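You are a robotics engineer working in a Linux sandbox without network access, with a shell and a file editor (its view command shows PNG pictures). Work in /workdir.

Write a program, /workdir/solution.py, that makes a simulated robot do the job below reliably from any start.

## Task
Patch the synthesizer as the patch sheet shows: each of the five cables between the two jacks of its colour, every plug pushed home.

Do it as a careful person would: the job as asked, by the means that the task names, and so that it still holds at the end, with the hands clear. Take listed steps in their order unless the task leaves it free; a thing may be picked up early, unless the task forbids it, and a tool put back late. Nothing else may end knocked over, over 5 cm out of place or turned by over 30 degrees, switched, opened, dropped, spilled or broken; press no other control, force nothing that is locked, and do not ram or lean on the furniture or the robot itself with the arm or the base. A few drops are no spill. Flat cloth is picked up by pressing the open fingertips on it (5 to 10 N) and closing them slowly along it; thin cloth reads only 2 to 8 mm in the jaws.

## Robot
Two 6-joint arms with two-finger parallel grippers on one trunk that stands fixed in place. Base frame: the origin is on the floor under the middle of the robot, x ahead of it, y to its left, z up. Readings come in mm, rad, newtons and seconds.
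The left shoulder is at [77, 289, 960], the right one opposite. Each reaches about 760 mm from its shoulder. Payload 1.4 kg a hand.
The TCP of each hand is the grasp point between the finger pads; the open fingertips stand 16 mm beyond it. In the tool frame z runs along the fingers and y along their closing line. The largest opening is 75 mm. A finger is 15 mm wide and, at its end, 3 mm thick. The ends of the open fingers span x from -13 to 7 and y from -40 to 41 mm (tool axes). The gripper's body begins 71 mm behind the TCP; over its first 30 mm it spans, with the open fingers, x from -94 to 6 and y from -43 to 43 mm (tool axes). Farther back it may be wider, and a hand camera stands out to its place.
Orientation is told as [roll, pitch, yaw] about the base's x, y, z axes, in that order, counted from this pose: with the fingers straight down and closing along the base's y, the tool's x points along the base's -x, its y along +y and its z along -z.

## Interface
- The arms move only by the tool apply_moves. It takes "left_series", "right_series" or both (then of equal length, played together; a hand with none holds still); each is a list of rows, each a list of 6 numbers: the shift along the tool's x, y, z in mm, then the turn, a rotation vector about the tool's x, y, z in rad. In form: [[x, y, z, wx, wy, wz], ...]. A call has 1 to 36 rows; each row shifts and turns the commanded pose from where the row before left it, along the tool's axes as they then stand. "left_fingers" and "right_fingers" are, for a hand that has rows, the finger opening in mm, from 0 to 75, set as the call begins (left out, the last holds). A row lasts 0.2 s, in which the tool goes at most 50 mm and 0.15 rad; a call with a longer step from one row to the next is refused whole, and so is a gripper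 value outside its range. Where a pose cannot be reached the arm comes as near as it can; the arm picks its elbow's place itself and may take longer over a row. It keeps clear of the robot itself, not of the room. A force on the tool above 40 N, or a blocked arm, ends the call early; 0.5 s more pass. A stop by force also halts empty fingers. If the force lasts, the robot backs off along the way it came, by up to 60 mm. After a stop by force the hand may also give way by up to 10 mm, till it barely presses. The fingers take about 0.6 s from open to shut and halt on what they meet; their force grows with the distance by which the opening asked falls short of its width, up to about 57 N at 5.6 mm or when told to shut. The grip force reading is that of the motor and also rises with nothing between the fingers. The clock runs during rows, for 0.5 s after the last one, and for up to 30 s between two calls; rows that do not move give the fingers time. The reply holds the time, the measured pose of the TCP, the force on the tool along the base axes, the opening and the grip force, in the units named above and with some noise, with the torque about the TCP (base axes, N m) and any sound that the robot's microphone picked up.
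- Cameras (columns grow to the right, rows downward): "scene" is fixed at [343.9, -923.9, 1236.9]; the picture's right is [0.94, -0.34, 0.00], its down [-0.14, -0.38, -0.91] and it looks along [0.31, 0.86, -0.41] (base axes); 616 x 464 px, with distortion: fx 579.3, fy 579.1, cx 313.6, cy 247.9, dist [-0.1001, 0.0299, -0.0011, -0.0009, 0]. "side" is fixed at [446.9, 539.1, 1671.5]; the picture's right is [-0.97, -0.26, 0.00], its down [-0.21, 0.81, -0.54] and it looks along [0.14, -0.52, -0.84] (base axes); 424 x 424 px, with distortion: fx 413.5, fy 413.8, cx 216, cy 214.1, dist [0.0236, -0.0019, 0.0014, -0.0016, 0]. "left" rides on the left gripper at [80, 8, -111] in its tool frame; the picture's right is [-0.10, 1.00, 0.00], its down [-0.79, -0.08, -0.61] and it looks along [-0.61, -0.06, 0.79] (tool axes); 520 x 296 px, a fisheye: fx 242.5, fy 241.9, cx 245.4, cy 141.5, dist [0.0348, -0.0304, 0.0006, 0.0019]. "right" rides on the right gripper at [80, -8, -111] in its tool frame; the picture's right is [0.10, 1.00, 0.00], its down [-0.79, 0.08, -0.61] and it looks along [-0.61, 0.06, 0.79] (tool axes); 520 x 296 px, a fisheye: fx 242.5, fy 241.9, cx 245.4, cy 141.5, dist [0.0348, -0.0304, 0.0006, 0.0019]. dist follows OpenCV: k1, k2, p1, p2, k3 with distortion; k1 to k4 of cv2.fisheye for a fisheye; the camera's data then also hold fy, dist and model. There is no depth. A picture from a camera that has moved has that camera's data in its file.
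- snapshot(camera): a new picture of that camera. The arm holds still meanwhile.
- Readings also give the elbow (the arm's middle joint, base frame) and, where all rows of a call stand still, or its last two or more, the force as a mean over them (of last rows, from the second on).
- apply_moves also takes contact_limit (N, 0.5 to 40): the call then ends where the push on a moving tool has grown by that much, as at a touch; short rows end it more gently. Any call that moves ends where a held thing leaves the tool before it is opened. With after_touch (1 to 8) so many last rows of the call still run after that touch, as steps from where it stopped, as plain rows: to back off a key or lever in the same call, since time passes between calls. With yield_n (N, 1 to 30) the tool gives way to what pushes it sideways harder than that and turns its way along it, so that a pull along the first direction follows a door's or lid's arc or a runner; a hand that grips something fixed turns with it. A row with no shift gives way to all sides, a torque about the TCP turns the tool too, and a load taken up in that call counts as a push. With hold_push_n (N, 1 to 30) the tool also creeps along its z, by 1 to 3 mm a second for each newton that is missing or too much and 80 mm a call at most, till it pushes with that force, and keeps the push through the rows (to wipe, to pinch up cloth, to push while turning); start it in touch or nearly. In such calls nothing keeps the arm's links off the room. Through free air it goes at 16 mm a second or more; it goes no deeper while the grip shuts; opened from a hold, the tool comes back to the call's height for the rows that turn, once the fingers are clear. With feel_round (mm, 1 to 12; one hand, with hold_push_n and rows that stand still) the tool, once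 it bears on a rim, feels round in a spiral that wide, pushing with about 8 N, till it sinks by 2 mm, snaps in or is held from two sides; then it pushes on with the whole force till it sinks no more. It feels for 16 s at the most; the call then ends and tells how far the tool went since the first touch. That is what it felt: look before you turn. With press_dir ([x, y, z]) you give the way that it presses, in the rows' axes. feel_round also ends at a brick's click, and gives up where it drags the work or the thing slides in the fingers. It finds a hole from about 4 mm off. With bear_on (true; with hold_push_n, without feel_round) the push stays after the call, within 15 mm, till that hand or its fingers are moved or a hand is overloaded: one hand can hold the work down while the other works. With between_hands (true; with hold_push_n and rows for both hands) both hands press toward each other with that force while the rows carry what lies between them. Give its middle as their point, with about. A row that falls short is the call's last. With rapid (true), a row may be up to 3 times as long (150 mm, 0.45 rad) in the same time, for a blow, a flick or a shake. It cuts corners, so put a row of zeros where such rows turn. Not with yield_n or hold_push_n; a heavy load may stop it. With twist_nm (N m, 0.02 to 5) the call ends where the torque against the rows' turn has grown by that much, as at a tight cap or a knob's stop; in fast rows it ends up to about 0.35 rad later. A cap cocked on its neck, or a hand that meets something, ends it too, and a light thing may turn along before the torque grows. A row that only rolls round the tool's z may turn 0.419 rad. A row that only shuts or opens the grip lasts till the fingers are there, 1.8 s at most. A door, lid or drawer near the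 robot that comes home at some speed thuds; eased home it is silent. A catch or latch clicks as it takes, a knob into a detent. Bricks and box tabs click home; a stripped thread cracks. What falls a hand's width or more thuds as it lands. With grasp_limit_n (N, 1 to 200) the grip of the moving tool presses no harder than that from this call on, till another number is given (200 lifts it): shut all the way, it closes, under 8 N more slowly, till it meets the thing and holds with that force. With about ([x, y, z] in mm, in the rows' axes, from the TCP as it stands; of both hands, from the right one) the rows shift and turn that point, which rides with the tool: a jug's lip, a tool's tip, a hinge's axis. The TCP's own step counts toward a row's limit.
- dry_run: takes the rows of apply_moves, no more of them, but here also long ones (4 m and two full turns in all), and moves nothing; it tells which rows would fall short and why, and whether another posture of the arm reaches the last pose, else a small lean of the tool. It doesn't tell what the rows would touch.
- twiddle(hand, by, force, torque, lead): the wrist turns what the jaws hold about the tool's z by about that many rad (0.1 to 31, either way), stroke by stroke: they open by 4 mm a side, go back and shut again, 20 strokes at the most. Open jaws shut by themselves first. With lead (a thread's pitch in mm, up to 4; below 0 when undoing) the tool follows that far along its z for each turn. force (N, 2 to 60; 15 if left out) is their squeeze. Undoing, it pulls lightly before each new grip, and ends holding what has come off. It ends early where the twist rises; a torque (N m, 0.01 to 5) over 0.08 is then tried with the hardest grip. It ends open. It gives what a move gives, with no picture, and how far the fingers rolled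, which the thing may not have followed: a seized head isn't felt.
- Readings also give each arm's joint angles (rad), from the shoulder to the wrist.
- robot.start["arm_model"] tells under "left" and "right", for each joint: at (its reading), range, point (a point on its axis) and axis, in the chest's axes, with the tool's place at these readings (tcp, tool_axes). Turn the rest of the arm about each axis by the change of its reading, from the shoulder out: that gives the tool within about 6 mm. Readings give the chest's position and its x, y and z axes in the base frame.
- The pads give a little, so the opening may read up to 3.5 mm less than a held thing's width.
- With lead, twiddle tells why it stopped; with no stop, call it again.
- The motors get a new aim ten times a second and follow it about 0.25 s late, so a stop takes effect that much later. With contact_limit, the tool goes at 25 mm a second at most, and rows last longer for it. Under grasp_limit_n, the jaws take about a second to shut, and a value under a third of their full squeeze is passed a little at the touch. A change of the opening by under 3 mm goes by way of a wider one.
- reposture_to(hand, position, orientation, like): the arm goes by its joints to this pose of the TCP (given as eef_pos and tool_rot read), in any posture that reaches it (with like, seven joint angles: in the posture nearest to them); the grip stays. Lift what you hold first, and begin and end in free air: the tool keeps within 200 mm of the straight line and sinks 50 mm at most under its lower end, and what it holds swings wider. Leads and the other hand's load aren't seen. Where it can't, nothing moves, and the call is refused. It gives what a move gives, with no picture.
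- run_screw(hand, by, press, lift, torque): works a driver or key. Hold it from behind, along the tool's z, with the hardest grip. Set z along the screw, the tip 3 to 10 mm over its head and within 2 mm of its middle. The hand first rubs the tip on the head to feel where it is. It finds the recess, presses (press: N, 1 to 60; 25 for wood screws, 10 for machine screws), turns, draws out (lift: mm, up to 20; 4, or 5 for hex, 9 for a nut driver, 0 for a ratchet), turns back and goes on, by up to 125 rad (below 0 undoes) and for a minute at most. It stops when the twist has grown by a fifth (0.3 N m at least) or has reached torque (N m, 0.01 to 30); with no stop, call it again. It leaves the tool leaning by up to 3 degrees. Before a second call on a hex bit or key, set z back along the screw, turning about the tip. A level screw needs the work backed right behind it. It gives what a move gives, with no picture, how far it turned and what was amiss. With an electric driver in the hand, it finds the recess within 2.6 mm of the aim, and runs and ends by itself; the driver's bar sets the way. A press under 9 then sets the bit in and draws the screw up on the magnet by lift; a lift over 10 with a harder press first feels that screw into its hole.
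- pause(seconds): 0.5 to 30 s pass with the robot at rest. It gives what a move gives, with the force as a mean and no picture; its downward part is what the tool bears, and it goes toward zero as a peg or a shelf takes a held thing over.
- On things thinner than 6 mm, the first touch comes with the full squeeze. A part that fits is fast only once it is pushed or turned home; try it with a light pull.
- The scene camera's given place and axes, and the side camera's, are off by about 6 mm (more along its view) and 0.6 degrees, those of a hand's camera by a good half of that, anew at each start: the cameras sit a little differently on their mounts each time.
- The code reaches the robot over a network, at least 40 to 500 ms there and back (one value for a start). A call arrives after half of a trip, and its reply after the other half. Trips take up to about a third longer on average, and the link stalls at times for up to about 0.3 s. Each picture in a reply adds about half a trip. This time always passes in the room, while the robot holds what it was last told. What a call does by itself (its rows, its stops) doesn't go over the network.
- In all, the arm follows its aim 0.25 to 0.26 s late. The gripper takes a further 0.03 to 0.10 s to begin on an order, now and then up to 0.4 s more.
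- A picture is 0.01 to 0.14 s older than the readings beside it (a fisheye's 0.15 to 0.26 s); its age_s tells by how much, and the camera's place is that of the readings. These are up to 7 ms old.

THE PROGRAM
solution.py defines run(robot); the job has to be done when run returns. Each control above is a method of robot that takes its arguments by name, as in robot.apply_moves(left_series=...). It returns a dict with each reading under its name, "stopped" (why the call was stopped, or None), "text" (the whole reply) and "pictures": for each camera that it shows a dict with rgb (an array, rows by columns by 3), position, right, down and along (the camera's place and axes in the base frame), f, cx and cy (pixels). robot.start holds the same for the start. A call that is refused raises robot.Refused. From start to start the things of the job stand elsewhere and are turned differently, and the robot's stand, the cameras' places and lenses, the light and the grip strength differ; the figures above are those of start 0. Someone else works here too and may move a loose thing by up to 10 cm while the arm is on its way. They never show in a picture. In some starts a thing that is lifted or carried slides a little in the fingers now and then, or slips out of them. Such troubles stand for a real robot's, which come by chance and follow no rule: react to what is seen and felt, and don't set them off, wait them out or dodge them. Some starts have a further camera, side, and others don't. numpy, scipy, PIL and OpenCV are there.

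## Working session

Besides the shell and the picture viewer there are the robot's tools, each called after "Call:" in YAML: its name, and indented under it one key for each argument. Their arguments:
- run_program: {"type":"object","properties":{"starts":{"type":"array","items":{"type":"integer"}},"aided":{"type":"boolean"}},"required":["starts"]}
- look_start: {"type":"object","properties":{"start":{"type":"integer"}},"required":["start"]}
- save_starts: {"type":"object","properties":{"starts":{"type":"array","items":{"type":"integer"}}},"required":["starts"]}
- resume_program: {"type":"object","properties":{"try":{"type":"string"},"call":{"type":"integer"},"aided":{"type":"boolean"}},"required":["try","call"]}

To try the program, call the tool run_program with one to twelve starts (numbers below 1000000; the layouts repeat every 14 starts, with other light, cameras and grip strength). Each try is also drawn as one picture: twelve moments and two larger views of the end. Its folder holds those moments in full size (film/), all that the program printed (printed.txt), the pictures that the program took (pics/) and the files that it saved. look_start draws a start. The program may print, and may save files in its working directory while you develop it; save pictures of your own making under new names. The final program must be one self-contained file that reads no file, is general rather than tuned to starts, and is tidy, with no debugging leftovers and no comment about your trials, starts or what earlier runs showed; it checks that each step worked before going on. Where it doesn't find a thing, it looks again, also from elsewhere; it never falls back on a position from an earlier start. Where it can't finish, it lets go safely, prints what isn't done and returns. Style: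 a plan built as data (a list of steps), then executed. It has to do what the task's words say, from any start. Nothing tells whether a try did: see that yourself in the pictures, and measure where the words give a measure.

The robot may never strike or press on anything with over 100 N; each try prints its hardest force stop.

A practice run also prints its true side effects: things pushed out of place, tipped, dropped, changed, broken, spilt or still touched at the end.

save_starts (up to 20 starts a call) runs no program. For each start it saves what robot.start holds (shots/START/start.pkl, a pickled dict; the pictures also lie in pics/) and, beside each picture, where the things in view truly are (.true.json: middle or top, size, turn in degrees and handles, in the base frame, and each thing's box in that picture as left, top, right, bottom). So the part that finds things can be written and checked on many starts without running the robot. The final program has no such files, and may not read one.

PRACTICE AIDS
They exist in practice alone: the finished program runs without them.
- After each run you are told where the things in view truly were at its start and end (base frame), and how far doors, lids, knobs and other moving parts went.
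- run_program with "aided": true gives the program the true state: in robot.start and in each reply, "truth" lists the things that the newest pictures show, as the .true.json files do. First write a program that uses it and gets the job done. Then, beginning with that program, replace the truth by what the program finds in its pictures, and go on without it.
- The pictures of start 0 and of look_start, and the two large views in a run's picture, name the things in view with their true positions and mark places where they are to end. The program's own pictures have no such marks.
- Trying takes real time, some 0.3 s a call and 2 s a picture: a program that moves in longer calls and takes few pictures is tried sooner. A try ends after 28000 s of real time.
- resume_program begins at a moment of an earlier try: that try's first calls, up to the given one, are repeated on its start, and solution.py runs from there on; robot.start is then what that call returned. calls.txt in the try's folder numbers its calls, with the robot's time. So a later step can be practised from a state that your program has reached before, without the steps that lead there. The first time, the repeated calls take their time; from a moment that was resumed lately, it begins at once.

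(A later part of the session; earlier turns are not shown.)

```bash
cd /workdir && cat src/d_world.py
```

```text
# ---------------------------------------------------------------- the room

PIN, BODY, RELIEF = 14., 24., 10.
MIDDLE, PLUG_LENGTH = PIN + BODY / 2, PIN + BODY + RELIEF
PLUG_RADIUS, PIN_RADIUS, CABLE_RADIUS = 6., 1.75, 2.
HOME, ENTERED = -13.5, -8.  # the heights of a pin's tip over the panel: pushed home, and just standing by itself

# Boxes in the panel frame; then the robot's own trunk in the base frame.
CASE = np.array([[-75., -172., -PANEL_HEIGHT], [79., 172., 3.]])
KNOBS = np.array([[42., -132., 0.], [68., 132., 17.]])
MAT = np.array([[-95., -400., -200.], [260., 400., -PANEL_HEIGHT]])
TABLE = np.array([[-155., -900., -200.], [900., 900., -PANEL_HEIGHT - 6]])
BEYOND_MAT = np.array([[[270., -600., -60.], [600., 600., 200.]], [[120., 420., -60.], [600., 700., 50.]],
                       [[120., -700., -60.], [600., -420., 50.]]])
TRUNK = np.array([[[-150., -432., 795.], [172., 432., 860.]], [[10., 255., 860.], [110., 345., 1000.]],
                  [[10., -345., 860.], [110., -255., 1000.]]])


def box_distance(points, box):
    off = np.maximum(box[0] - points, points - box[1])
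    return norm(np.maximum(off, 0)) + np.minimum(off.max(-1), 0)


def box_crossed(box, start, ends):
    """Whether the line from the start to each end passes through the box."""
    way = np.where(abs(ends - start) < 1e-9, 1e-9, ends - start)
    crossings = np.array([(corner - start) / way for corner in box])
    enter, leave = crossings.min(0).max(-1), crossings.max(0).min(-1)
    return (enter < leave) & (enter < 1) & (leave > 0)


def seated_box(jack):
    return jack_place(jack) + np.array([[-6.5, -6.5, 0], [6.5, 6.5, BODY + RELIEF / 2]])


def loop_box(jack):
    """The room that the cable of a seated plug takes."""
    return jack_place(jack) + np.array([[-25., -35., -200.], [100., 35., 165.]])


@functools.lru_cache(maxsize=200)
def hand_shape(hand, opening):
    """Points that span the hand (tool frame), their radii, and which of them are fingertips."""
    fingers = np.concatenate([finger_corners(side, opening) for side in (-1, 1)], 1)
    fingers = np.concatenate([fingers, np.linspace(fingers[0], fingers[1], 5)[1:-1], fingers[1:3].mean(0)[None]])
    fingers = fingers.reshape(-1, 3)
    body = list(itertools.product((-94, -44, 6), (-43, 0, 43), (-71, -101)))
    stick = np.linspace([80, 8 if hand == "left" else -8, -121], [0, 0, -121], 5)
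    wrist = [[-44, 0, z] for z in (-130, -165, -200)]
    points = np.concatenate([fingers, body, stick, wrist])
    radii = np.r_[np.zeros(len(fingers) + len(body)), 15, [6] * 4, 30, 34, 38]
    return points, radii, points[:, 2] > -30


def arm_shape(arm, q, opening):
    """Balls that cover the whole arm in the base frame, from the shoulder out."""
    tool, joints = forward(arm.hand, sagged(q, arm.errors))
    tool, joints = tool.shifted(arm.shift), joints + np.outer([0, .5, 1, 1], arm.shift)
    points, radii, _ = hand_shape(arm.hand, round(opening))
    links = np.concatenate([np.linspace(a, b, 6) for a, b in zip(joints[:-1], joints[1:])])
    return np.concatenate([links, tool @ points]), np.r_[[42] * len(links), radii + 4]


def in_open_view(lens, pixels, margin):
    """Whether these pixels of a hand's camera lie inside its picture and clear of its own narrow fingers."""
    u, v = pixels[..., 0] - lens.c[0], pixels[..., 1] - lens.c[1]
    inside = (v > margin - lens.c[1]) & (np.hypot(u, v) < lens.f[0] - margin) & (v < lens.c[1] - margin)
    return inside & (v < -32 - margin + np.maximum(abs(u) - 30, 0) * 1.2)


class Bench:
    """What is known about the workplace, and the means to look and to travel in it."""

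    def __init__(self, robot):
        self.robot, self.ear = robot, Ear()
        self.arms = {hand: Arm(robot, hand, self.ear, self.make_way) for hand in HANDS}
        self.fixed = [name for name in robot.start["pictures"] if name not in HANDS]
        self.face = Face()
        self.panel, self.calibrated = None, False
        self.seated = {}  # the colour in each jack that holds a plug
        self.holder = None  # the arm that holds a plug or a cable
        self.trail = []  # the way along which it has carried that

    def other(self, arm):
        return self.arms[HANDS[arm.hand == "left"]]

    @property
    def mat(self):
        return self.panel.p[2] - PANEL_HEIGHT

    # -- looking

    def picture(self, name):
        """A new picture, a hand's posed by its arm."""
        view = View(name, self.ear.listen(self.robot.snapshot(camera=name))["pictures"][name])
        if name in HANDS:
            view.pose = self.arms[name].pose @ self.arms[name].camera
        for arm in self.arms.values():
            view.hide_hand(arm.pose, arm.opening, 6 if arm.hand == name else 4)
        dump(view, self)  # DEV
        return view

    def search_panel(self, view):
        """Look for the panel all over the picture: its pose in the base frame, or None."""
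        middle = Pose([480, 0, SHOULDER["left"][2] - 170])
        turns = rad(np.arange(-90, 91, 5))
        _, pose = self.face.search(view, middle.inv() @ view.pose, 320, turns, (.84, .92, 1, 1.09, 1.2), 4.)
        _, pose = self.face.search(view, pose, 30, rad(np.arange(-4, 5, 2)), (.96, 1, 1.04))
        found = self.face.register(view, pose, (25, .02 if view.name in self.fixed else .1))
        log("search", view.name, found and len(found[2]))  # DEV
        if found is None or len(found[2]) < 8:
            return None
        panel = view.pose @ found[0].inv()
        return Pose(panel.p, rot([0, 0, azimuth(panel.R[:, 0])]))

    def find_panel(self, views):
        for view in itertools.chain(views, map(self.picture, HANDS)):
            self.panel = self.search_panel(view)
            if self.panel:
                return
        raise Trouble("the synthesizer is not in sight")

    def look(self, arm):
        """A hand's picture, posed by the panel if that is in view. It shows also if the synthesizer has been moved."""
        view = self.picture(arm.hand)
        guess, found = self.panel.inv() @ view.pose, None

        def drift():
            """Where the picture puts the panel, against where it is thought to be: along the table, and otherwise."""
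            d = (view.pose @ found[0].inv()).minus(self.panel)
            return max(norm(d[:2]), 150 * abs(d[5])), max(abs(d[2]), 150 * norm(d[3:5]))

        if self.calibrated:
            found = self.face.register(view, guess, (3, .02))
        if found is None or max(drift()) > 5:
            found = None
            if in_open_view(view, view.project(self.panel @ JACK_PLACES), 10).sum() > 5:
                margin, turns, scales = (120, range(-30, 31, 3), [1]) if self.calibrated else (60, range(-12, 13, 3), (.9, 1, 1.1))
                _, guess = self.face.search(view, guess, margin, rad(turns), scales)
                found = self.face.register(view, guess, (15, .1), (16, 10, 6, 3, 3))
            if found and self.calibrated and max(drift()) > 5:
                log("DRIFT", drift(), len(found[2]))  # DEV
                if len(found[2]) < 16 or drift()[1] > 7:
                    return view
                if drift()[0] > 5:
                    moved = view.pose @ found[0].inv()
                    self.panel = Pose([*moved.p[:2], self.panel.p[2]], rot([0, 0, azimuth(moved.R[:, 0])]))
        log("look", arm.hand, found and (len(found[2]), (view.pose @ found[0].inv()).minus(self.panel) * [1, 1, 1, 57.3, 57.3, 57.3]))  # DEV
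        if found:
            seen, info, points = found
            view.pose, view.doubt = self.panel @ seen, max(.6, 12 / (len(points) + 3))
            if len(points) >= (30 if self.face.learnt else 10) and not self.seated and not self.holder:
                self.face.learn(view, seen)
            if len(points) >= 10:
                arm.add_sighting(self.panel, seen, info)
        return view

    def settle_frames(self):
        """Fit the panel's place together with both arms' errors."""
        arms, n = list(self.arms.values()), len(ARM_SPREAD)

        def drift(z):
            return self.panel.nudged(np.r_[20 * z[:3], 0, 0, .04 * z[3]]) @ self.panel.inv()

        def misfit(z):
            return np.concatenate([z[:4]] + [arm.misfit(z[4 + i * n:4 + (i + 1) * n] * ARM_SPREAD, drift(z))
                                             for i, arm in enumerate(arms)])

        start = np.concatenate([np.zeros(4)] + [arm.errors / ARM_SPREAD for arm in arms])
        z = least_squares(misfit, start, loss="soft_l1", f_scale=2, max_nfev=15).x
        log("rms", np.std(misfit(z)))  # DEV
        shift = drift(z)
        for i, arm in enumerate(arms):
            arm.believe(z[4 + i * n:4 + (i + 1) * n] * ARM_SPREAD)
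            for sighting in arm.sightings:
                sighting[2] = shift @ sighting[2]
            log("errors", arm.hand, np.degrees(arm.errors[:6]), arm.errors[6:9], np.degrees(arm.errors[9:15]), arm.errors[15:], arm.shift)  # DEV
        self.panel, self.calibrated = shift @ self.panel, True
        log("panel", self.panel.p, np.degrees(azimuth(self.panel.R[:, 0])), "TRUE", true_panel(self) and true_panel(self).p)  # DEV

    # -- room to move

    def clearance(self, arm, pose, opening):
        """How far the fingertips stay from the things on the table, and the rest of the hand from the table too."""
        points, radii, tips = hand_shape(arm.hand, round(opening))
        local = self.panel.inv() @ pose @ points
        boxes = np.array([MAT, TABLE, CASE, KNOBS, *BEYOND_MAT, *map(seated_box, self.seated)])
        gaps = box_distance(local[:, None], boxes.swapaxes(0, 1))
        return gaps[tips, 2:].min(), (gaps.min(1) - radii)[~tips].min()

    def off_loops(self, arm, pose, opening):
        """How far the hand stays from the cables that stand up from the panel."""
        points, radii, _ = hand_shape(arm.hand, round(opening))
        local = self.panel.inv() @ pose @ points
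        return min([(box_distance(local, loop_box(jack)) - radii).min() for jack in self.seated], default=99.)

    def off_trunk(self, arm, q, opening):
        balls, radii = (part[9:] for part in arm_shape(arm, q, opening))
        return (box_distance(balls[:, None], TRUNK.swapaxes(0, 1)).min(1) - radii).min()

    def off_other_arm(self, arm, q, opening):
        other = self.other(arm)
        (mine, r), (theirs, s) = arm_shape(arm, q, opening), arm_shape(other, other.q, other.opening)
        return (cdist(mine, theirs) - r[:, None] - s).min()

    def can_take(self, arm, pose, opening, spare=3., margin=.03):
        """Whether the arm reaches this pose clear of the trunk."""
        q = arm.joints(pose, spare, margin)
        return q is not None and self.off_trunk(arm, q, opening) > 4

    def raised(self, arm, pose, height, opening):
        """A pose so much higher, pitched up or drawn in as far as the arm needs it."""
        outward = heading(azimuth(pose.p - SHOULDER[arm.hand]))
        for pitch, back in itertools.product((0, .15, .3, .5, .8), (0, 30, -30, 60, 100)):
            tried = Pose(pose.p + height * UP - back * outward, rot(pitch * np.cross(outward, UP)) @ pose.R)
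            if self.can_take(arm, tried, opening):
                return tried
        return pose

    def route(self, arm, target, opening, load=None):
        """Poses that lead to the target clear of everything: straight, by the joints, over the top or round the front."""
        start = arm.aim

        def by_joints(a, b):
            qa, qb = (inverse(arm.hand, pose)[0] for pose in (a, b))
            if qa is None or qb is None:
                return between(a, b)
            n = int(max(abs(qb - qa).max() / .08, len(between(a, b))))
            return [forward(arm.hand, q)[0] for q in np.linspace(qa, qb, n + 2)[1:]]

        def gaps(pose):
            points = self.panel.inv() @ pose @ np.array([[0, 0, 16], [0, 0, 16] if load is None else load])
            over_plugs = box_distance(points, CASE + [[0, 0, 0], [0, 0, 45 if self.seated else 15]]).min()
            return np.array([min(*self.clearance(arm, pose, opening), points[:, 2].min() + PANEL_HEIGHT),
                             over_plugs + 10, self.off_loops(arm, pose, opening) - 20])

        def brushing(path):
            """How much too near the path comes to the standing cables; without end if it comes near anything else."""
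            worst = 0.
            for pose in path[len(path) // 2:] + path[:len(path) // 2]:
                short = np.min([[25] * 3] + [g - 2 + .35 * norm(pose.p - p) for p, g in ends], 0) - gaps(pose)
                if short[:2].max() > 0:
                    return np.inf
                worst = max(worst, short[2])
            return worst

        def possible(pose):
            q = arm.joints(pose, 0.5, 0.01)
            return q is not None and self.off_trunk(arm, q, opening) >= 0 and self.off_other_arm(arm, q, opening) >= 12

        def legs(pose):
            """Ways out from an end of the route: their lengths, how much they brush, and their poses."""
            yield 0, 0, [pose]
            for rise, front in [(50, 0), (100, 0), (160, 0)] + [(15, 45), (15, 90), (70, 120), (240, 0)] * bool(self.seated):
                leg = between(pose, self.raised(arm, pose.shifted(-front * self.panel.R[:, 0]), rise, opening))
                if all(map(possible, leg)):
                    yield np.hypot(rise, front), brushing(leg), [pose] + leg

        def paths():
            """The possible ones, by length and brushing; the middle of each is worked out only when its turn comes."""
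            queue, count = [], itertools.count()
            for (length, worst, out), (more, other, back), middle in itertools.product(legs(start), legs(target), (between, by_joints)):
                base = (length + more) / 20
                heapq.heappush(queue, (base + max(worst, other), next(count), base, None, middle, out, back))
            while queue:
                cost, _, base, path, middle, out, back = heapq.heappop(queue)
                if cost == np.inf:
                    return
                if path is None:
                    path = middle(out[-1], back[-1])
                    heapq.heappush(queue, (max(cost, base + brushing(path)), next(count), base, path, middle, out, back))
                elif all(map(possible, path[len(path) // 2:] + path[:len(path) // 2])):
                    if cost - base > 10: log("brushing route", round(cost - base))  # DEV
                    yield out[1:] + path + back[-2::-1]

        ends = [(pose.p, gaps(pose)) for pose in (start, target)]
        return next((path for path in itertools.islice(paths(), 6 * possible(target)) if not arm.objection(path)), None)

    def travel(self, arm, target, fingers=None, load=None):
        path = self.route(arm, target, arm.opening if fingers is None else fingers, load)
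        if path is None:
            raise Trouble(f"the {arm.hand} arm finds no free way")
        if arm is self.holder:
            self.trail += path
            arm.follow(path, 22, rest=2)
        else:
            arm.play(path, fingers, rest=2)
        if norm(arm.reading.p - arm.command.p) > 25:
            arm.reset_command()
            raise Trouble(f"something holds the {arm.hand} arm back")

    def make_way(self, arm, poses):
        """Park the other arm if it is idle and stands in this one's way."""
        other = self.other(arm)
        if other is not self.holder and self.off_other_arm(arm, arm.q, 20) < 110 and "other arm" in arm.objection(poses):
            self.park(other)

    def park(self, arm):
        side = 1 if arm.hand == "left" else -1
        place = Pose([320, side * 460, self.panel.p[2] + 190], tool_axes(side * .4, 0))
        if norm(arm.pose.p - place.p) > 40:
            self.travel(arm, place)

    # -- places to look from

    def viewpoints(self, arm, spot, worth):
        """Poses of this arm that show a spot, the best first.

        worth(eyes, jacks) rates the camera's places, given how many jacks each has in view.
        """
        outward, options = azimuth(spot - SHOULDER[arm.hand]), []
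        places = np.array(list(itertools.product(range(-210, 121, 30), range(-210, 211, 30), (60, 100, 140, 190))), float)
        places += [spot[0], spot[1], self.panel.p[2]]
        over_case = box_distance(self.panel.inv() @ places * [1, 1, 0], CASE) < 40
        places = places[~over_case | (places[:, 2] > self.panel.p[2] + 80)]
        jacks, start = self.panel @ JACK_PLACES, self.panel.inv() @ spot
        screens = [CASE - [[0, 0, 0], [0, 0, 4]]] + [seated_box(jack) for jack in self.seated]
        screens = [box for box in screens if box_distance(start, box) > 0]
        for yaw, tilt in itertools.product(outward + rad(np.arange(-75, 76, 15)), rad([-15, 0, 15, 30, 45])):
            axes = tool_axes(yaw, tilt)
            eyes, turn = places + axes @ arm.camera.p, axes @ arm.camera.R
            seen = in_open_view(arm.lens, arm.lens.lens((spot - eyes) @ turn), 35)
            tools, eyes = places[seen], eyes[seen]
            shown = in_open_view(arm.lens, arm.lens.lens((jacks - eyes[:, None]) @ turn), 15).sum(1)
            screened = sum(box_crossed(box, start, self.panel.inv() @ eyes) for box in screens)
            values = worth(eyes, shown) * .2 ** screened / norm(spot - SHOULDER[arm.hand]) ** 2
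            options += [(values[i], Pose(tools[i], axes)) for i in np.flatnonzero(values > 0)]
        for value, pose in sorted(options, key=lambda option: -option[0]):
            if (self.off_loops(arm, pose, 10) > 15 and self.can_take(arm, pose, 10, 10, .1)
                    and min(self.clearance(arm, pose, 10)) > 35):
                yield value, pose

    def sees_past_holder(self, arm, camera, spot):
        """Whether the hand that holds a plug leaves the spot and enough of the panel in this camera's view."""
        points = np.vstack([spot, self.panel @ JACK_PLACES])
        lines = self.holder.pose.inv() @ np.linspace(points, camera.p, 60)
        shown = in_open_view(arm.lens, arm.lens.project(points, camera), 15) & ~inside_hand(lines, 12, 2).any(0)
        return shown[0] and shown.sum() > 5

    def view_from_best(self, arms, spot, worth):
        """Take one of these arms to the best place to look at the spot from, and look."""
        options = heapq.merge(*[zip(self.viewpoints(arm, spot, worth), itertools.repeat(arm)) for arm in arms],
                              key=lambda option: -option[0][0])
        tries = 0
        for (_, pose), arm in options:
            if self.holder and not self.sees_past_holder(arm, pose @ arm.camera, spot):
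                continue
            try:
                if not self.holder:
                    self.park(self.other(arm))
                if self.off_other_arm(arm, arm.joints(pose), 10) > 35:
                    self.travel(arm, pose, 0 if arm.opening > 12 else None)
                    return self.look(arm)
            except Trouble:
                tries += 1
                if tries > 10:
                    break
        return None

    def calibrate(self, arm):
        """Show the panel to the hand's camera from postures that differ as much as they can."""
        jacks, options, visited = self.panel @ JACK_PLACES, [], []
        for x, y, z, yaw, tilt in itertools.product(
                (-130, -80, -30, 20), range(-180, 181, 60), (85, 120), range(-80, 81, 40), (-5, 15, 35, 55)):
            pose = self.panel @ Pose([x, y, z], tool_axes(rad(yaw), rad(tilt)))
            camera = pose @ arm.camera
            shown = in_open_view(arm.lens, arm.lens.project(jacks, camera), 22)
            fineness = (shown * (camera.p[2] - jacks[:, 2]) / norm(jacks - camera.p) ** 2).sum()
            if (shown.sum() >= 9 and fineness > .018 and self.can_take(arm, pose, 12, 25, .17)
                    and min(self.clearance(arm, pose, 12)) > 45):
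                options.append((pose, arm.joints(pose), shown.sum(), fineness))
        self.park(self.other(arm))
        while options and len(arm.sightings) < 5 and len(visited) < 9:
            if arm.sightings:
                options.sort(key=lambda o: min(norm(o[1] - q) for q in visited) * (o[2] * o[3]) ** .5)
            else:
                options.sort(key=lambda o: o[2] + 60 * o[3])
            pose, q, *_ = options.pop()
            path = self.route(arm, pose, 12)
            if path:
                visited.append(q)
                arm.play(path, 0, rest=2)
                self.look(arm)
        if len(arm.sightings) < 3:
            raise Trouble(f"the {arm.hand} camera cannot make out the panel")
```

```bash
cd /workdir && cat src/f_plan.py
```

```text
# ---------------------------------------------------------------- grasps
# A plug's pose has its origin at the pin's tip and its z axis toward the cable. In a grasp its y axis is the
# closing line, and lean is the angle from the pin to the fingers (above 0 with the camera on the pin's side).

FINGERS_FROM = 24.  # from the pin's tip to where the fingers begin
STEEP = rad(60)
SEATING_LEANS = range(45, 81, 5)
NARROW, WIDE = 20., 28.
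HANGING_LEG = 210.  # how far the plugs hang below the middle of their cable
LANE = 70.  # how far apart the plugs of a cable are laid

Seat = namedtuple("Seat", "cost turn mouth")


def plug_pose(tip, back, roll=0.):
    """With no roll, the y axis is level and the x axis points down."""
    across = unit(np.cross(UP, back)) if abs(back[2]) < .999 else np.array([0., 1., 0.])
    across = rot(np.asarray(back) * roll) @ across
    return Pose(tip, np.array([np.cross(across, back), across, back]).T)


@functools.lru_cache(maxsize=1000)
def in_hand(lean, bite=PLUG_RADIUS):
    """A plug's pose in the tool frame when the fingertips reach past its axis by bite."""
    axes, side = rot([0, np.pi + lean, 0]), np.sign(lean)
    corners = finger_corners(1, 0)[0] @ axes
    return Pose(axes @ [side * ((side * corners[:, 0]).max() - bite), 0, corners[:, 2].min() - FINGERS_FROM], axes)


def fingertips(opening):
    return np.concatenate([finger_corners(side, opening)[0] for side in (-1, 1)])


def tips_at(point, axes):
    """The tool's pose with these axes that has the lowest part of the shut fingertips at this point."""
    tips = fingertips(0) @ axes.T
    return Pose(point - tips[tips[:, 2] < tips[:, 2].min() + .5].mean(0), axes)


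class Touch:
    """A pose of a hand with its fingertips on the ground, or height above it."""

    def __init__(self, bench, arm, tool, opening, cost=0., height=0., away=UP):
        self.bench, self.arm, self.tool, self.opening = bench, arm, tool, opening
        self.cost, self.height, self.away = cost, height, away

    def hover(self, height=40.):
        """A pose to come from and to go back to, pitched as little as the wrist allows; or None."""
        outward = heading(azimuth(self.tool.p - SHOULDER[self.arm.hand]))
        for pitch, way in itertools.product(rad([0, 6, 12, 18]), (-self.tool.R[:, 2], self.away, UP)):
            pose = Pose(self.tool.p + height * way, rot(pitch * np.cross(outward, UP)) @ self.tool.R)
            if (way[2] > .3 and self.bench.can_take(self.arm, pose, self.opening)
                    and min(self.bench.clearance(self.arm, pose, self.opening)) > 3):
                return pose
        return None


class Grasp(Touch):
    """A way for an arm to take a plug where it lies; the closing jaws turn the plug by skew.

    Where the plug is off the ground the fingers go deeper, by spare at most; the lower finger keeps nearer to it.
    """

    def __init__(self, bench, arm, plug, lean, roll=0., skew=0., spare=0.):
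        self.plug, self.lean, self.roll, self.skew, self.spare, self.direct = plug, lean, roll, skew, spare, False
        self.point, back = plug.at(FINGERS_FROM + 5), rot([0, 0, skew]) @ plug.back
        pose = plug_pose(self.point - (FINGERS_FROM + 5) * back, back, roll + np.pi * (lean < 0))
        tool = pose @ in_hand(lean).inv()
        height = (tool @ fingertips(2 * PLUG_RADIUS))[:, 2].min() - min(bench.ground(self.point), plug.lowest())
        self.bite = PLUG_RADIUS + min(height, 0) / max(abs(pose.R[2, 0]), .3)
        self.deeper = min(max(height, 0) / max(-tool.R[2, 2], .3), spare)
        self.held = in_hand(lean, round(self.bite, 1)).shifted([0, 0, -self.deeper])
        tool = (pose @ self.held.inv()).shifted(tool.R[:, 1] * np.clip(6 * tool.R[2, 1], -3, 3))
        super().__init__(bench, arm, tool, WIDE, 0., height + self.deeper * tool.R[2, 2], -np.sign(lean) * pose.R[:, 0])

    def again(self, plug):
        """The same grasp for a plug that lies a little differently."""
        grasp = Grasp(self.bench, self.arm, plug, self.lean, self.roll, self.skew, self.spare)
        grasp.opening, grasp.direct = self.opening, self.direct
        return grasp


class Planner(Sight):
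    """Chooses how to take, lay down and put in plugs."""

    def room_for(self, touch, spare=3.):
        """The hand's least clearance at this touch; below 0 if the arm cannot take it."""
        arm = touch.arm
        if not self.can_take(arm, touch.tool, touch.opening, spare):
            return -1
        on_case = self.ground(touch.tool @ [0, 0, 16]) > self.mat
        tips, rest = self.clearance(arm, touch.tool.shifted(8 * on_case * UP), touch.opening)
        room = min(3 * tips - 6, rest - 5)
        return room if room < 0 or touch.hover() else -1

    # -- seating

    def seat_for(self, arm, held, jack, turns=rad(np.arange(-82.5, 83, 7.5)), slants=(0,)):
        """The plug's best pose at the jack's mouth for this hold, with its cost; or None."""
        place, front, seats = self.panel @ jack_place(jack), azimuth(self.panel.R[:, 0]), []
        for slant, turn in itertools.product(slants, turns):
            mouth = Pose(place, rot([0, 0, front + turn]) @ rot([0, slant, 0]))
            home, entered, high = (mouth.shifted(h * UP) @ held.inv() for h in (HOME, ENTERED, 40))
            if self.can_take(arm, home, NARROW, 10, .1) and self.can_take(arm, high, NARROW, 5, .05):
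                tips, rest = self.clearance(arm, entered, NARROW)
                if tips > 1.5 and rest > 1:
                    cost = abs(turn) + .7 * abs(arm.joints(home)[4]) + 8 / min(rest + 4, 25) + 5 / min(tips, 9)
                    seats.append(Seat(cost + 30 * abs(slant), turn, mouth))
        return min(seats, key=lambda seat: seat.cost, default=None)

    def seating_costs(self, jack):
        """What it costs to put a plug into this jack, for each hand and lean (degrees) that can."""
        seats = {(hand, lean): self.seat_for(arm, in_hand(rad(lean)), jack)
                 for hand, arm in self.arms.items() for lean in SEATING_LEANS}
        return {key: seat.cost + 2 * abs(rad(key[1]) - STEEP) for key, seat in seats.items() if seat}

    # -- taking a plug

    def choose_grasp(self, plug, seating, clutter=np.zeros((0, 3))):
        """The best way to take a plug, or None. A direct grasp can go into the jack as it is."""
        flat, options, best = max(1 - 1.5 * abs(plug.back[2]), 0), [], None
        rolls = range(-45, 46, 5) if flat > .5 else range(-180, 180, 15)
        leans = [*SEATING_LEANS, *range(90, 141, 10), *range(-40, -141, -10)]
        for hand, lean, roll, skew in itertools.product(HANDS, leans, rolls, range(-36, 37, 12)):
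            if norm(plug.middle - SHOULDER[hand]) < 800:
                cost = seating.get((hand, lean), 9 + abs(abs(lean) - 80) / 60) + abs(roll) * flat / 40 + abs(skew) / 15
                options.append((cost, hand, lean, roll, skew))
        for cost, hand, lean, roll, skew in sorted(options):
            if best and cost > best.cost:
                break
            arm, deepest = self.arms[hand], None
            for spare, (opening, extra) in itertools.product((7, 2, -2), ((WIDE, 0), (NARROW, 1.5))):
                grasp = Grasp(self, arm, plug, rad(lean), rad(roll), rad(skew), spare)
                grasp.opening, deepest = opening + abs(skew) / 6, deepest or grasp
                bite = grasp.bite + min(spare, 0)
                grasp.direct = (hand, lean) in seating and bite > 3.5
                grasp.cost = cost + .7 * (PLUG_RADIUS - bite) + 7 * ((hand, lean) in seating and not grasp.direct)
                grasp.cost += extra + (deepest.deeper - grasp.deeper) / 6
                if grasp is deepest and (best and grasp.cost > best.cost or not self.can_take(arm, grasp.tool, opening)):
                    break
                room = self.room_for(grasp) if bite > .8 and not (best and grasp.cost > best.cost) else -1
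                if room >= 0:
                    in_the_way = min(inside_hand(grasp.tool.inv() @ clutter, grasp.opening, 2.5).sum(), 30)
                    grasp.cost += in_the_way / 6 + 12 / (min(room, 20) + 3) - .5
                    best = grasp if best is None or grasp.cost < best.cost else best
        if best:  # DEV
            log(f"grasp {best.arm.hand} lean {np.degrees(best.lean):.0f} roll {np.degrees(best.roll):.0f} skew {np.degrees(best.skew):.0f} bite {best.bite:.1f} direct {best.direct} cost {best.cost:.1f} room {self.room_for(best):.1f} open {best.opening} deeper {best.deeper:.1f} clutter {inside_hand(best.tool.inv() @ clutter, best.opening, 2.5).sum()}/{len(clutter)}")  # DEV
        return best

    def stages(self, seating, start, others, anchor=None, lane=None):
        """Places to lay a plug that comes from start, with their costs, such that it can be taken in a direct grasp.

        With an anchor, where its other end is seated, the plug should point away from there. With a lane, its
        cable comes along, the other plug so much nearer to the case, and no other cable may lie there.
        """
        options = []
        for x, y, turn in itertools.product(range(-55, 130, 20), range(-360, 361, 20), rad(np.arange(-180, 180, 15))):
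            place = np.array([x, y, PLUG_RADIUS - PANEL_HEIGHT])
            plug = Plug(self.panel @ place, self.panel.R @ heading(turn))
            if lane:
                taken = np.array([[x, y], [x, y - np.sign(y) * lane], [x + 170, y - np.sign(y) * lane / 2]])
                cost = abs(turn) / 2 + abs(x + 25) / 20 + abs(y) / 100
            elif anchor is None:
                taken = place[:2] + np.outer([0, 90, 170], heading(turn)[:2])
                cost = abs(turn) + abs(x + 40) / 40 + abs(y) / 100
            else:
                taken, needed = place[:2] + np.outer([0, 30], heading(turn)[:2]), norm(plug.at(90) - anchor) + 70
                cost = 1.5 * abs(wrap(azimuth(anchor - plug.middle) - azimuth(plug.back)))
                cost += abs(needed - 250) / 40 + 99 * (needed > 320)
            from_case = box_distance(taken, CASE[:, :2])
            cost += norm(plug.middle - start) / 200 + 60 / max(from_case[:-1].min() - 20, 1)
            cost += 99 * (box_distance(taken, MAT[:, :2]).max() > -12 or from_case[-1] < 20)
            if cost < 25 and len(others):
                room = cdist((self.panel.inv() @ others)[:, :2], taken).min()
                cost += max(70 - room, 0) / 10 + 99 * (lane is not None and room < 40)
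            if cost < 60:
                options.append((cost, plug))
        for cost, plug in sorted(options, key=lambda option: option[0])[:1200]:
            for (hand, lean), extra in sorted(seating.items(), key=lambda item: item[1]):
                takes = (Grasp(self, self.arms[hand], plug, rad(lean), 0, skew) for skew in (0, -.25, .25))
                if all(self.room_for(take) > 3 for take in takes):
                    yield cost + extra, plug
                    break

    def choose_lay(self, arm, lean, stages):
        """The grasp in which to lay down a plug that is held with this lean, flat if that can be; or None."""
        postures = [(0, 0), (0, -20), (0, 20), *itertools.product((30, 60), (0, -30, 30, -60, 60, -90, 90))]
        lays = []
        for count, (cost, plug) in enumerate(itertools.islice(stages, 150)):
            for rise, roll in rad(postures):
                middle = plug.middle + max(MIDDLE * np.sin(rise) + PIN_RADIUS - PLUG_RADIUS, 0) * UP
                lay = Grasp(self, arm, Plug(middle, plug.back + np.tan(rise) * UP), lean, roll)
                if self.room_for(lay) > 3:
                    lays.append((cost + 3 * rise + 2 * abs(roll), lay))
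                    break
            if lays and count > 10 and min(lays, key=lambda option: option[0])[0] < cost + .5:
                break
        best = min(lays, key=lambda option: option[0], default=(0, None))
        if best[1]:  # DEV
            log(f"stage cost {best[0]:.1f} at {self.panel.inv() @ best[1].plug.middle} heading {np.degrees(azimuth(best[1].plug.back @ self.panel.R)):.0f} rise {np.degrees(np.arcsin(best[1].plug.back[2])):.0f} roll {np.degrees(best[1].roll):.0f}")  # DEV
        return best[1]

    # -- taking a cable

    def pinch_at(self, arm, point, tangent):
        """The best way to close the fingertips on a cable on the mat, or None."""
        point, best = np.r_[point[:2], self.mat], None
        for turn in rad(np.arange(-60, 61, 7.5)):
            yaw = azimuth(point - SHOULDER[arm.hand]) + turn
            skew = np.arcsin(abs(np.cross(heading(yaw), tangent)[2]))
            for tilt in rad(np.arange(12, 57, 4)) if skew < rad(42) else ():
                touch = Touch(self, arm, tips_at(point, tool_axes(yaw, tilt)), WIDE)
                room = self.room_for(touch, 6)
                if room >= 3:
                    touch.cost = 2 * skew + tilt + 12 / (min(room, 20) + 3)
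                    best = touch if best is None or touch.cost < best.cost else best
                    break
        return best

    def choose_pinch(self, points, tangents, off_middle):
        """The best way to take a cable near its middle, or None."""
        pinches = []
        for i, arm in itertools.product(np.flatnonzero(off_middle < 22), self.arms.values()):
            pinch = self.pinch_at(arm, points[i], tangents[i])
            if pinch:
                pinch.cost += off_middle[i] / 10
                pinches.append(pinch)
        best = min(pinches, key=lambda pinch: pinch.cost, default=None)
        if best:  # DEV
            log(f"pinch {best.arm.hand} at {self.panel.inv() @ best.tool @ [6, 0, 16]} tilt {np.degrees(np.arccos(-best.tool.R[2, 2])):.0f} yaw {np.degrees(azimuth(best.tool.R[:, 2])):.0f} cost {best.cost:.1f} room {self.room_for(best):.0f}")  # DEV
        return best

    def choose_drag(self, points, off_middle):
        """Touches along which a fingertip, set down inside the bend of a cable, draws it nearer; or None."""
        options = []
        for i, arm, turn, length in itertools.product(np.flatnonzero(off_middle < 40), self.arms.values(),
                                                      rad(np.arange(-75, 76, 15)), (70, 100, 130)):
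            shoulder, inward = SHOULDER[arm.hand], points[norm(points - points[i]) < 50].mean(0) - points[i]
            way = heading(azimuth(shoulder - points[i]) + turn)
            start, end = (np.r_[(points[i] + ahead * way)[:2], self.mat] for ahead in (-14, length))
            room = box_distance(self.panel.inv() @ np.linspace(start, end, 6), CASE).min()
            if (norm(points - start).min() > 11 and unit(inward) @ way < -.3 and room > 45
                    and box_distance((self.panel.inv() @ end)[:2], MAT[:, :2]) < -30 and norm(start - shoulder) < 755):
                cost = off_middle[i] / 15 + norm(start - shoulder) / 30 + norm(end - shoulder) / 20 + 150 / room + length / 60
                options.append((cost, arm, start, end))
        for _, arm, start, end in sorted(options, key=lambda option: option[0])[:120]:
            outward = azimuth(start - SHOULDER[arm.hand])
            ways = itertools.product(rad([0, -15, 15]), rad(range(15, 66, 5)), rad(range(-80, 81, 20)))
            hooks = (tool_axes(outward + turn, tilt) @ rot([0, 0, roll])
                     for turn, tilt, roll in sorted(ways, key=lambda way: abs(way[0]) + way[1] + abs(way[2])))
            hooks = (axes for axes in hooks if self.room_for(Touch(self, arm, tips_at(start, axes), 0), 4) >= 0)
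            for axes, upright in itertools.product(itertools.islice(hooks, 8), (.3, 0, .5)):
                path = [Touch(self, arm, tips_at(start + share * (end - start),
                                                 rot(share * upright * np.cross(UP, heading(outward))) @ axes), 0)
                        for share in np.linspace(0, 1, 16)]
                if all(self.room_for(touch) >= 0 for touch in path):
                    log(f"drag {arm.hand} from {self.panel.inv() @ start} to {self.panel.inv() @ end} tilt {np.degrees(np.arccos(-axes[2, 2])):.0f} roll {np.degrees(np.arcsin(axes[2, 1])):.0f} upright {upright}")  # DEV
                    return path
        return None

    def choose_lane(self, pinch, stages):
        """Poses along which a cable that hangs from this pinch is laid out, plugs first; or None."""
        arm, tilt, lanes = pinch.arm, np.arccos(-pinch.tool.R[2, 2]), []
        for cost, plug in itertools.islice(stages, 60):
            first = np.r_[plug.at(-12)[:2], self.mat]
            for turn, more in itertools.product(rad([90, -90, 75, -75, 60, -60, 45, -45]), (0, .2, .4)):
                axes = rot(more * np.cross(plug.back, UP)) @ tool_axes(azimuth(plug.back) + turn, tilt)
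                path = [tips_at(first + ahead * plug.back + (HANGING_LEG - ahead) * UP, axes) for ahead in range(-30, 180, 20)]
                path.append(path[-1].shifted(25 * plug.back - 8 * UP))
                if (all(self.can_take(arm, pose, WIDE) and min(self.clearance(arm, pose, WIDE)) > 12 for pose in path)
                        and Touch(self, arm, path[-1], WIDE).hover()):
                    lanes.append((cost + 4 * abs(np.cos(turn)) + 2 * more, plug, path))
                    break
        best = min(lanes, key=lambda lane: lane[0], default=None)
        if best:  # DEV
            log(f"lane cost {best[0]:.1f} at {self.panel.inv() @ best[1].middle} heading {np.degrees(azimuth(best[1].back @ self.panel.R)):.0f} yaw {np.degrees(azimuth(best[2][0].R[:, 2])):.0f}")  # DEV
        return best and best[1:]
```

```bash
cd /workdir && sed -n 1,330p src/g_work.py
```

```text
# ---------------------------------------------------------------- the work

# Places round the synthesizer to look at for loose plugs (panel frame).
ZONES = np.array([[-30, 280, -45], [-30, -280, -45], [175, -20, -45], [0, 0, 10], [-105, 0, -45],
                  [130, 260, -45], [130, -260, -45]])
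# Where a sheet that stands behind the mat has its drawing.
SHEET = np.array([[400 + z / 2, y, z] for y in range(-240, 241, 60) for z in (20, 100, 180)])
HANGING = 420.  # how high a plug is lifted for its whole cable to hang
# How a held plug may differ from what is expected: shifts along its axes, then its axis toward its x and y.
HOLD_SPREAD = np.array([3, 2.5, 5, .15, .03])
# Where the pin is tried, one try after the other (mm from the jack's middle).
PROBES = ((0, 0, 0), (0, 0, 0), (-1.3, 0, 0), (0, 1.3, 0), (0, -1.3, 0), (1.3, 0, 0))


def differs(eyes, spot, views):
    """From 0 to 1, how much a look from these eyes adds to the earlier looks at the spot."""
    angles = [np.arccos(np.clip(unit(eyes - spot) @ unit(view.pose.p - spot), -1, 1)) for view in views]
    return np.min([np.ones(len(eyes))] + [(angle / rad(45)) ** 2 for angle in angles], 0)


class Patcher(Planner):
    """Finds, takes and seats plugs."""

    def __init__(self, robot):
        super().__init__(robot)
        self.patch = {}  # the two jacks of each colour
        self.lying = {colour: [] for colour in COLOURS}  # where loose plugs were last seen
        self.strewn = {}  # points along each cable that has not been touched yet
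        self.home, self.doubted = set(), set()  # the jacks whose plugs snapped in; those that may have popped since
        self.held, self.spread = None, None  # the held plug's pose in the tool frame, and how unsure that is
        self.setbacks, self.moves = Counter(), Counter()  # for each colour: failed steps, and times it was laid anew
        self.dragged = False  # whether the last thing done to a whole cable was to drag it

    # -- finding

    def look_at(self, spot, views):
        """Add a picture of a spot on the table to these views, from a new direction."""
        earlier = [view for view in views if self.in_sight(view, spot[None])[0] and norm(view.pose.p - spot) < 380]

        def worth(eyes, jacks):
            steepness = np.minimum(unit(eyes - spot)[:, 2] / .7, 1) ** 2
            return differs(eyes, spot, earlier) * steepness * (1 + np.minimum(jacks, 6) / 8) / np.maximum(norm(eyes - spot), 230)

        view = self.view_from_best(self.arms.values(), spot, worth)
        if view:
            views.append(view)

    def sheet_views(self):
        """Pictures in which the patch sheet may show: from the fixed cameras, then from the hands."""
        for arm in self.arms.values():
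            self.park(arm)
        yield from map(self.picture, self.fixed)
        for y, arm in itertools.product((0, 100, -100, 200, -200), self.arms.values()):
            poses = [self.panel @ Pose([x, y, z], tool_axes(rad(yaw), rad(tilt))) for x, z, yaw, tilt in itertools.product(
                (40, -40, -120), (130, 200), range(-60, 61, 10), (45, 60, 75))]
            poses = [pose for pose in poses if self.can_take(arm, pose, 12, 10, .1) and min(self.clearance(arm, pose, 12)) > 40]
            poses.sort(key=lambda pose: -in_open_view(arm.lens, arm.lens.project(self.panel @ SHEET, pose @ arm.camera), 8).sum())
            self.park(self.other(arm))
            path = poses and self.route(arm, poses[0], 12)
            if path:
                arm.play(path, rest=2)
                yield self.picture(arm.hand)

    def read_sheet(self, views):
        """The two jacks of each colour."""
        patch = next(filter(None, map(read_drawing, itertools.chain(views, self.sheet_views()))), None)
        if patch is None:
            raise Trouble("the patch sheet cannot be read")
        return patch

    def survey(self):
        views = []
        for spot in self.panel @ ZONES[[0, 2, 1]]:
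            for _ in range(2):
                self.look_at(spot, views)
        for colour in COLOURS:
            self.lying[colour] = self.loose_plugs(views, colour)
            self.strewn[colour] = self.cable_on_mat(views, colour, 1)[0]
            check_lying(self, colour, self.lying[colour])  # DEV
        for colour in COLOURS:
            if not self.lying[colour]:
                with contextlib.suppress(Trouble):
                    self.locate(colour)
        return views

    def locate(self, colour):
        """Look for a colour's loose plugs: where they were last seen, then all round. Gives the pictures."""
        spots, views = list(self.panel @ ZONES), []
        if self.lying[colour]:
            last = np.mean([plug.middle for plug in self.lying[colour]], 0)
            spots = [last] + sorted(spots, key=lambda spot: norm(spot - last))
        for spot in spots:
            for _ in range(2):
                self.look_at(spot, views)
            plugs = self.loose_plugs(views[-6:], colour)
            if plugs and (plugs[-1].evidence < 1.25 or len(plugs) == 1 and self.anchor(colour) is None):
                self.look_at(plugs[-1].middle, views)
                plugs = self.loose_plugs(views[-6:], colour)
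            plugs = [plug for plug in plugs if plug.evidence > 1.1]
            check_lying(self, colour, plugs)  # DEV
            if plugs:
                self.lying[colour] = plugs
                return views[-6:]
        raise Trouble(f"no loose {colour} plug is in sight")

    def trace(self, colour, views):
        """Points along a loose cable, its direction at each, and about how far each is from its middle."""
        ends = [plug.middle for plug in self.lying[colour]]
        for least in (1, 2):
            points, tangents = self.cable_on_mat(views, colour, least)
            from_ends = cdist(points, ends).min(1)
            if least == 1 and len(points):
                for _ in range(2):
                    self.look_at(points[from_ends.argmax()], views)
        log("trace", len(points), len(points) and (from_ends.max(), self.panel.inv() @ points[from_ends.argmax()]))  # DEV
        return points, tangents, max(from_ends.max(initial=0), 150) - from_ends

    def anchor(self, colour):
        """Where a plug of this colour is seated, or None."""
        return next((self.panel @ jack_place(jack) for jack in self.seated if self.seated[jack] == colour), None)

    def stages_for(self, colour, seating, start, lane=None):
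        """The places to lay a plug of this colour, clear of the other loose plugs and their cables."""
        others = [plug.at(s) for other in COLOURS for plug in self.lying[other] for s in range(0, 200, 30)
                  if other != colour or lane is None and s < 60 and norm(plug.middle - start) > 45]
        others += [point for other in self.strewn if other != colour for point in self.strewn[other]]
        return self.stages(seating, start, np.array(others), self.anchor(colour), lane)

    # -- taking and laying down

    def refit(self, grasp, colour):
        """The grasp, corrected by a look from the hand that hovers over the plug."""
        before = grasp.plug
        view = self.picture(grasp.arm.hand)
        view.doubt = .3

        def prior(plug):
            return np.r_[(plug.middle - before.middle) / [3, 3, 1], (plug.back - before.back) / [.15, .15, .05]]

        windows = [Window(view, colour, self.panel, before.middle)]
        plug = fit_plug(windows, before, prior)
        evidence = plug_evidence(windows, plug)
        log(f"refit by {plug.middle - before.middle} turn {np.degrees(wrap(azimuth(plug.back) - azimuth(before.back))):.0f} evidence {evidence:.2f} {windows[0].agreement(plug)}")  # DEV
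        if evidence < 0:
            raise Trouble("the plug is no longer where it was seen")
        refitted = grasp.again(plug)
        fits = evidence > .3 and self.can_take(grasp.arm, refitted.tool, grasp.opening, 0, 0) and refitted.hover()
        return refitted if fits else grasp

    def set_down(self, touch, force):
        """Bring the hand from its hover to a touch. Gives the shift that the command needs there."""
        arm, hover = touch.arm, touch.hover()
        near = touch.tool.nudged(.2 * hover.minus(touch.tool))
        arm.line(near, step=10, rest=2)
        trim = .7 * (near.p - arm.pose.p) * [1, 1, 0]
        if arm.joints(touch.tool.shifted(trim - 2 * UP), 0, 0) is None:
            trim = np.zeros(3)
        target = touch.tool.shifted(trim)
        if touch.height < 1.5:
            target = arm.pressing(target.shifted(-2 * UP), [0, 0, 16], force)
        with contextlib.suppress(Trouble):
            arm.line(target, step=4, rest=2)
        log("set down off by", arm.pose.minus(touch.tool) * [1, 1, 1, 57, 57, 57])  # DEV
        return trim

    def take(self, grasp, colour):
        """Pick a plug up."""
        arm, plug = grasp.arm, grasp.plug
        self.park(self.other(arm))
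        self.travel(arm, grasp.hover(), fingers=grasp.opening)
        grasp = self.refit(grasp, colour)
        self.set_down(grasp, 3)
        arm.grip(0)
        if not 7 < arm.opening < 14:
            opening = arm.opening
            self.let_go(arm, grasp.opening, grasp.hover())
            raise Trouble(f"the plug's body is not in the jaws (they read {opening:.1f} mm)")
        self.holder, self.trail = arm, [grasp.hover()]
        self.held, self.spread = grasp.held, HOLD_SPREAD * (1 + grasp.deeper / 13)
        self.lying[colour] = [other for other in self.lying[colour] if other is not plug] or [plug]
        self.strewn.pop(colour, None)
        arm.line(grasp.hover(), step=15, rest=2)
        check_hand(self, arm, colour, grasp.held)  # DEV
        self.check_grip()

    def check_grip(self):
        if not 7 < self.holder.opening < 14:
            raise Trouble("the plug has slipped")

    def lean(self):
        """The angle from the held plug's pin to the fingers."""
        return np.arctan2(-self.held.R[0, 2], -self.held.R[2, 2])

    def let_go(self, arm, opening, backoff):
        arm.grip(opening)
        self.holder = self.held = None
        arm.line(backoff, step=12)

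    def lay(self, lay, colour):
        """Lay the held plug down."""
        self.travel(lay.arm, lay.hover(), load=self.held.p)
        self.check_grip()
        self.set_down(lay, 1)
        self.let_go(lay.arm, NARROW, lay.hover())
        self.lying[colour] = [lay.plug]
        film(self)  # DEV

    def bring_along(self, lay):
        """Lift the held plug till its cable hangs, and lay the other plug out beside the place for this one."""
        arm, y = self.holder, (self.panel.inv() @ lay.plug.middle)[1]
        lifted = self.raised(arm, arm.pose, self.mat + HANGING - arm.pose.p[2], 12)
        self.travel(arm, lifted)
        film(self)  # DEV
        for x, lane, lower in ((150, 0, 0), (-50, LANE, 0), (-50, LANE, 55), (0, LANE, 105), (60, LANE, 160), (110, LANE, 210)):
            place = self.panel @ [x, y - np.sign(y) * lane, HANGING - PANEL_HEIGHT - lower]
            hanging_from = lay.plug.at(PLUG_LENGTH + 45)
            self.travel(arm, self.raised(arm, lay.tool.shifted(place - hanging_from), 0, 12))
            arm.play([], rest=8 if x < 0 else 1)
            film(self)  # DEV

    def holds_cable(self, arm, colour):
        """Whether the jaws feel a cable, or the hand's camera sees it right at the fingertips."""
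        if arm.opening > .6:
            return True
        view = self.picture(arm.hand)
        spots = arm.pose @ np.array(list(itertools.product(range(-4, 9, 2), range(-6, 7, 2), range(14, 24, 2))))
        log("holds", view.sample(view.colour(colour), view.project(spots)).mean())  # DEV
        return view.sample(view.colour(colour), view.project(spots)).mean() > .1

    def lay_by_the_middle(self, pinch, lane, colour):
        """Lift a loose cable by its middle and lay it out where its plugs are easy to take."""
        arm, (plug, path) = pinch.arm, lane
        self.park(self.other(arm))
        self.travel(arm, pinch.hover(), fingers=pinch.opening)
        self.set_down(pinch, 6)
        film(self, arm)  # DEV
        arm.grip(0)
        self.holder, self.trail = arm, [pinch.hover()]
        self.strewn.pop(colour, None)
        arm.line(pinch.hover(), step=10, rest=2)
        for pose in (pinch.tool, path[0]):
            self.travel(arm, self.raised(arm, pose, HANGING_LEG + 100 + self.mat - pose.p[2], 0))
            film(self)  # DEV
            if not self.holds_cable(arm, colour):
                self.holder = None
                raise Trouble("the cable does not hang from the fingertips")
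        self.lying[colour] = [plug]
        arm.line(path[0], step=15, rest=12)
        film(self)  # DEV
        arm.follow(path[1:], 15, rest=2)
        film(self)  # DEV
        self.let_go(arm, WIDE, Touch(self, arm, path[-1], WIDE).hover())
        film(self)  # DEV

    def drag(self, path):
        """Slide the shut fingertips over the mat, and a cable with them."""
        arm = path[0].arm
        self.park(self.other(arm))
        self.travel(arm, path[0].hover(), fingers=0)
        trim = self.set_down(path[0], 2)
        film(self, arm)  # DEV
        arm.play([arm.pressing(touch.tool.shifted(trim - 2 * UP), [0, 0, 16], 2) for touch in path[1:]], rest=2)
        film(self, arm)  # DEV
        arm.line(path[-1].hover(), step=8)

    def move_whole_cable(self, colour, seating, grasp, views):
        """Take one step toward laying a loose cable out beside the synthesizer, by its middle or by a plug."""
        points, tangents, off_middle = self.trace(colour, views)
        pinch, drag = self.choose_pinch(points, tangents, off_middle), None
        if pinch is None or pinch.cost > 2.4 - self.setbacks[colour] / 5 and not self.dragged:
            drag = self.choose_drag(points, off_middle)
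        touch = pinch or drag and drag[-1]
        lane = touch and self.choose_lane(touch, self.stages_for(colour, seating, touch.tool.p, 0))
        lay = grasp and self.choose_lay(grasp.arm, grasp.lean, self.stages_for(colour, seating, grasp.point, LANE))
        self.dragged = bool(lane and drag)
        if self.dragged:
            self.drag(drag)
        elif lane and not (lay and self.setbacks[colour] % 3 == 2):
            self.lay_by_the_middle(pinch, lane, colour)
            self.moves[colour] += 1
        elif lay and (grasp.bite > 2.3 or self.setbacks[colour]):
            self.take(grasp, colour)
            self.bring_along(lay)
            self.lay(lay, colour)
            self.moves[colour] += 1
        else:
            raise Blocked(f"no hand gets at the {colour} cable")

    def fetch(self, colour, jack):
        """Take a plug so that it can go into the jack, or else make that easier. Tells whether a plug is held."""
        views, seating, place = self.locate(colour), self.seating_costs(jack), self.panel @ jack_place(jack)
        for plug, own in itertools.product(self.lying[colour], self.patch[colour]):
            if plug.back[2] > .8 and norm(self.panel.inv() @ plug.tip - jack_place(own) - ENTERED * UP) < 10:
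                self.seated[own] = colour
                return False
        grasps = [self.choose_grasp(plug, seating, self.clutter(views, plug)) for plug in self.lying[colour]]
        grasp = min(filter(None, grasps), key=lambda g: g.cost + norm(g.point - place) / 12, default=None)
        awkward = not all(g and g.bite > 3.5 for g in grasps) or (self.panel.inv() @ grasp.point)[0] > CASE[1, 0] and not grasp.direct
        if self.anchor(colour) is None and awkward and (self.moves[colour] < 3 or grasp is None):
            self.move_whole_cable(colour, seating, grasp, views)
            return False
        if grasp and grasp.direct:
            self.take(grasp, colour)
            return True
        lay = grasp and self.choose_lay(grasp.arm, grasp.lean, self.stages_for(colour, seating, grasp.point))
        if lay:
            self.take(grasp, colour)
            self.lay(lay, colour)
        elif self.anchor(colour) is not None and self.setbacks[colour] > 1:
            self.unplug(colour, seating)
        else:
            raise Blocked(f"no hand gets at the {colour} plug")
        return False

    # -- seating

    def watch(self, arm, spot, views):
        """A picture of a spot just over the panel from this arm, as much from the side as the others allow."""
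        def worth(eyes, jacks):
            way = unit(eyes - spot)
            value = differs(eyes, spot, views) * np.minimum(jacks, 8) * (jacks > 4) * norm(way[:, :2]) ** 2
            if self.holder:
                value *= .3 + abs(way @ self.holder.pose.R[:, 1])
            return value * np.clip((way[:, 2] - .15) / .2, 0, 1) / norm(eyes - spot)

        return self.view_from_best([arm], spot, worth)

    def fit_hold(self, colour, view, outlines, spread):
```

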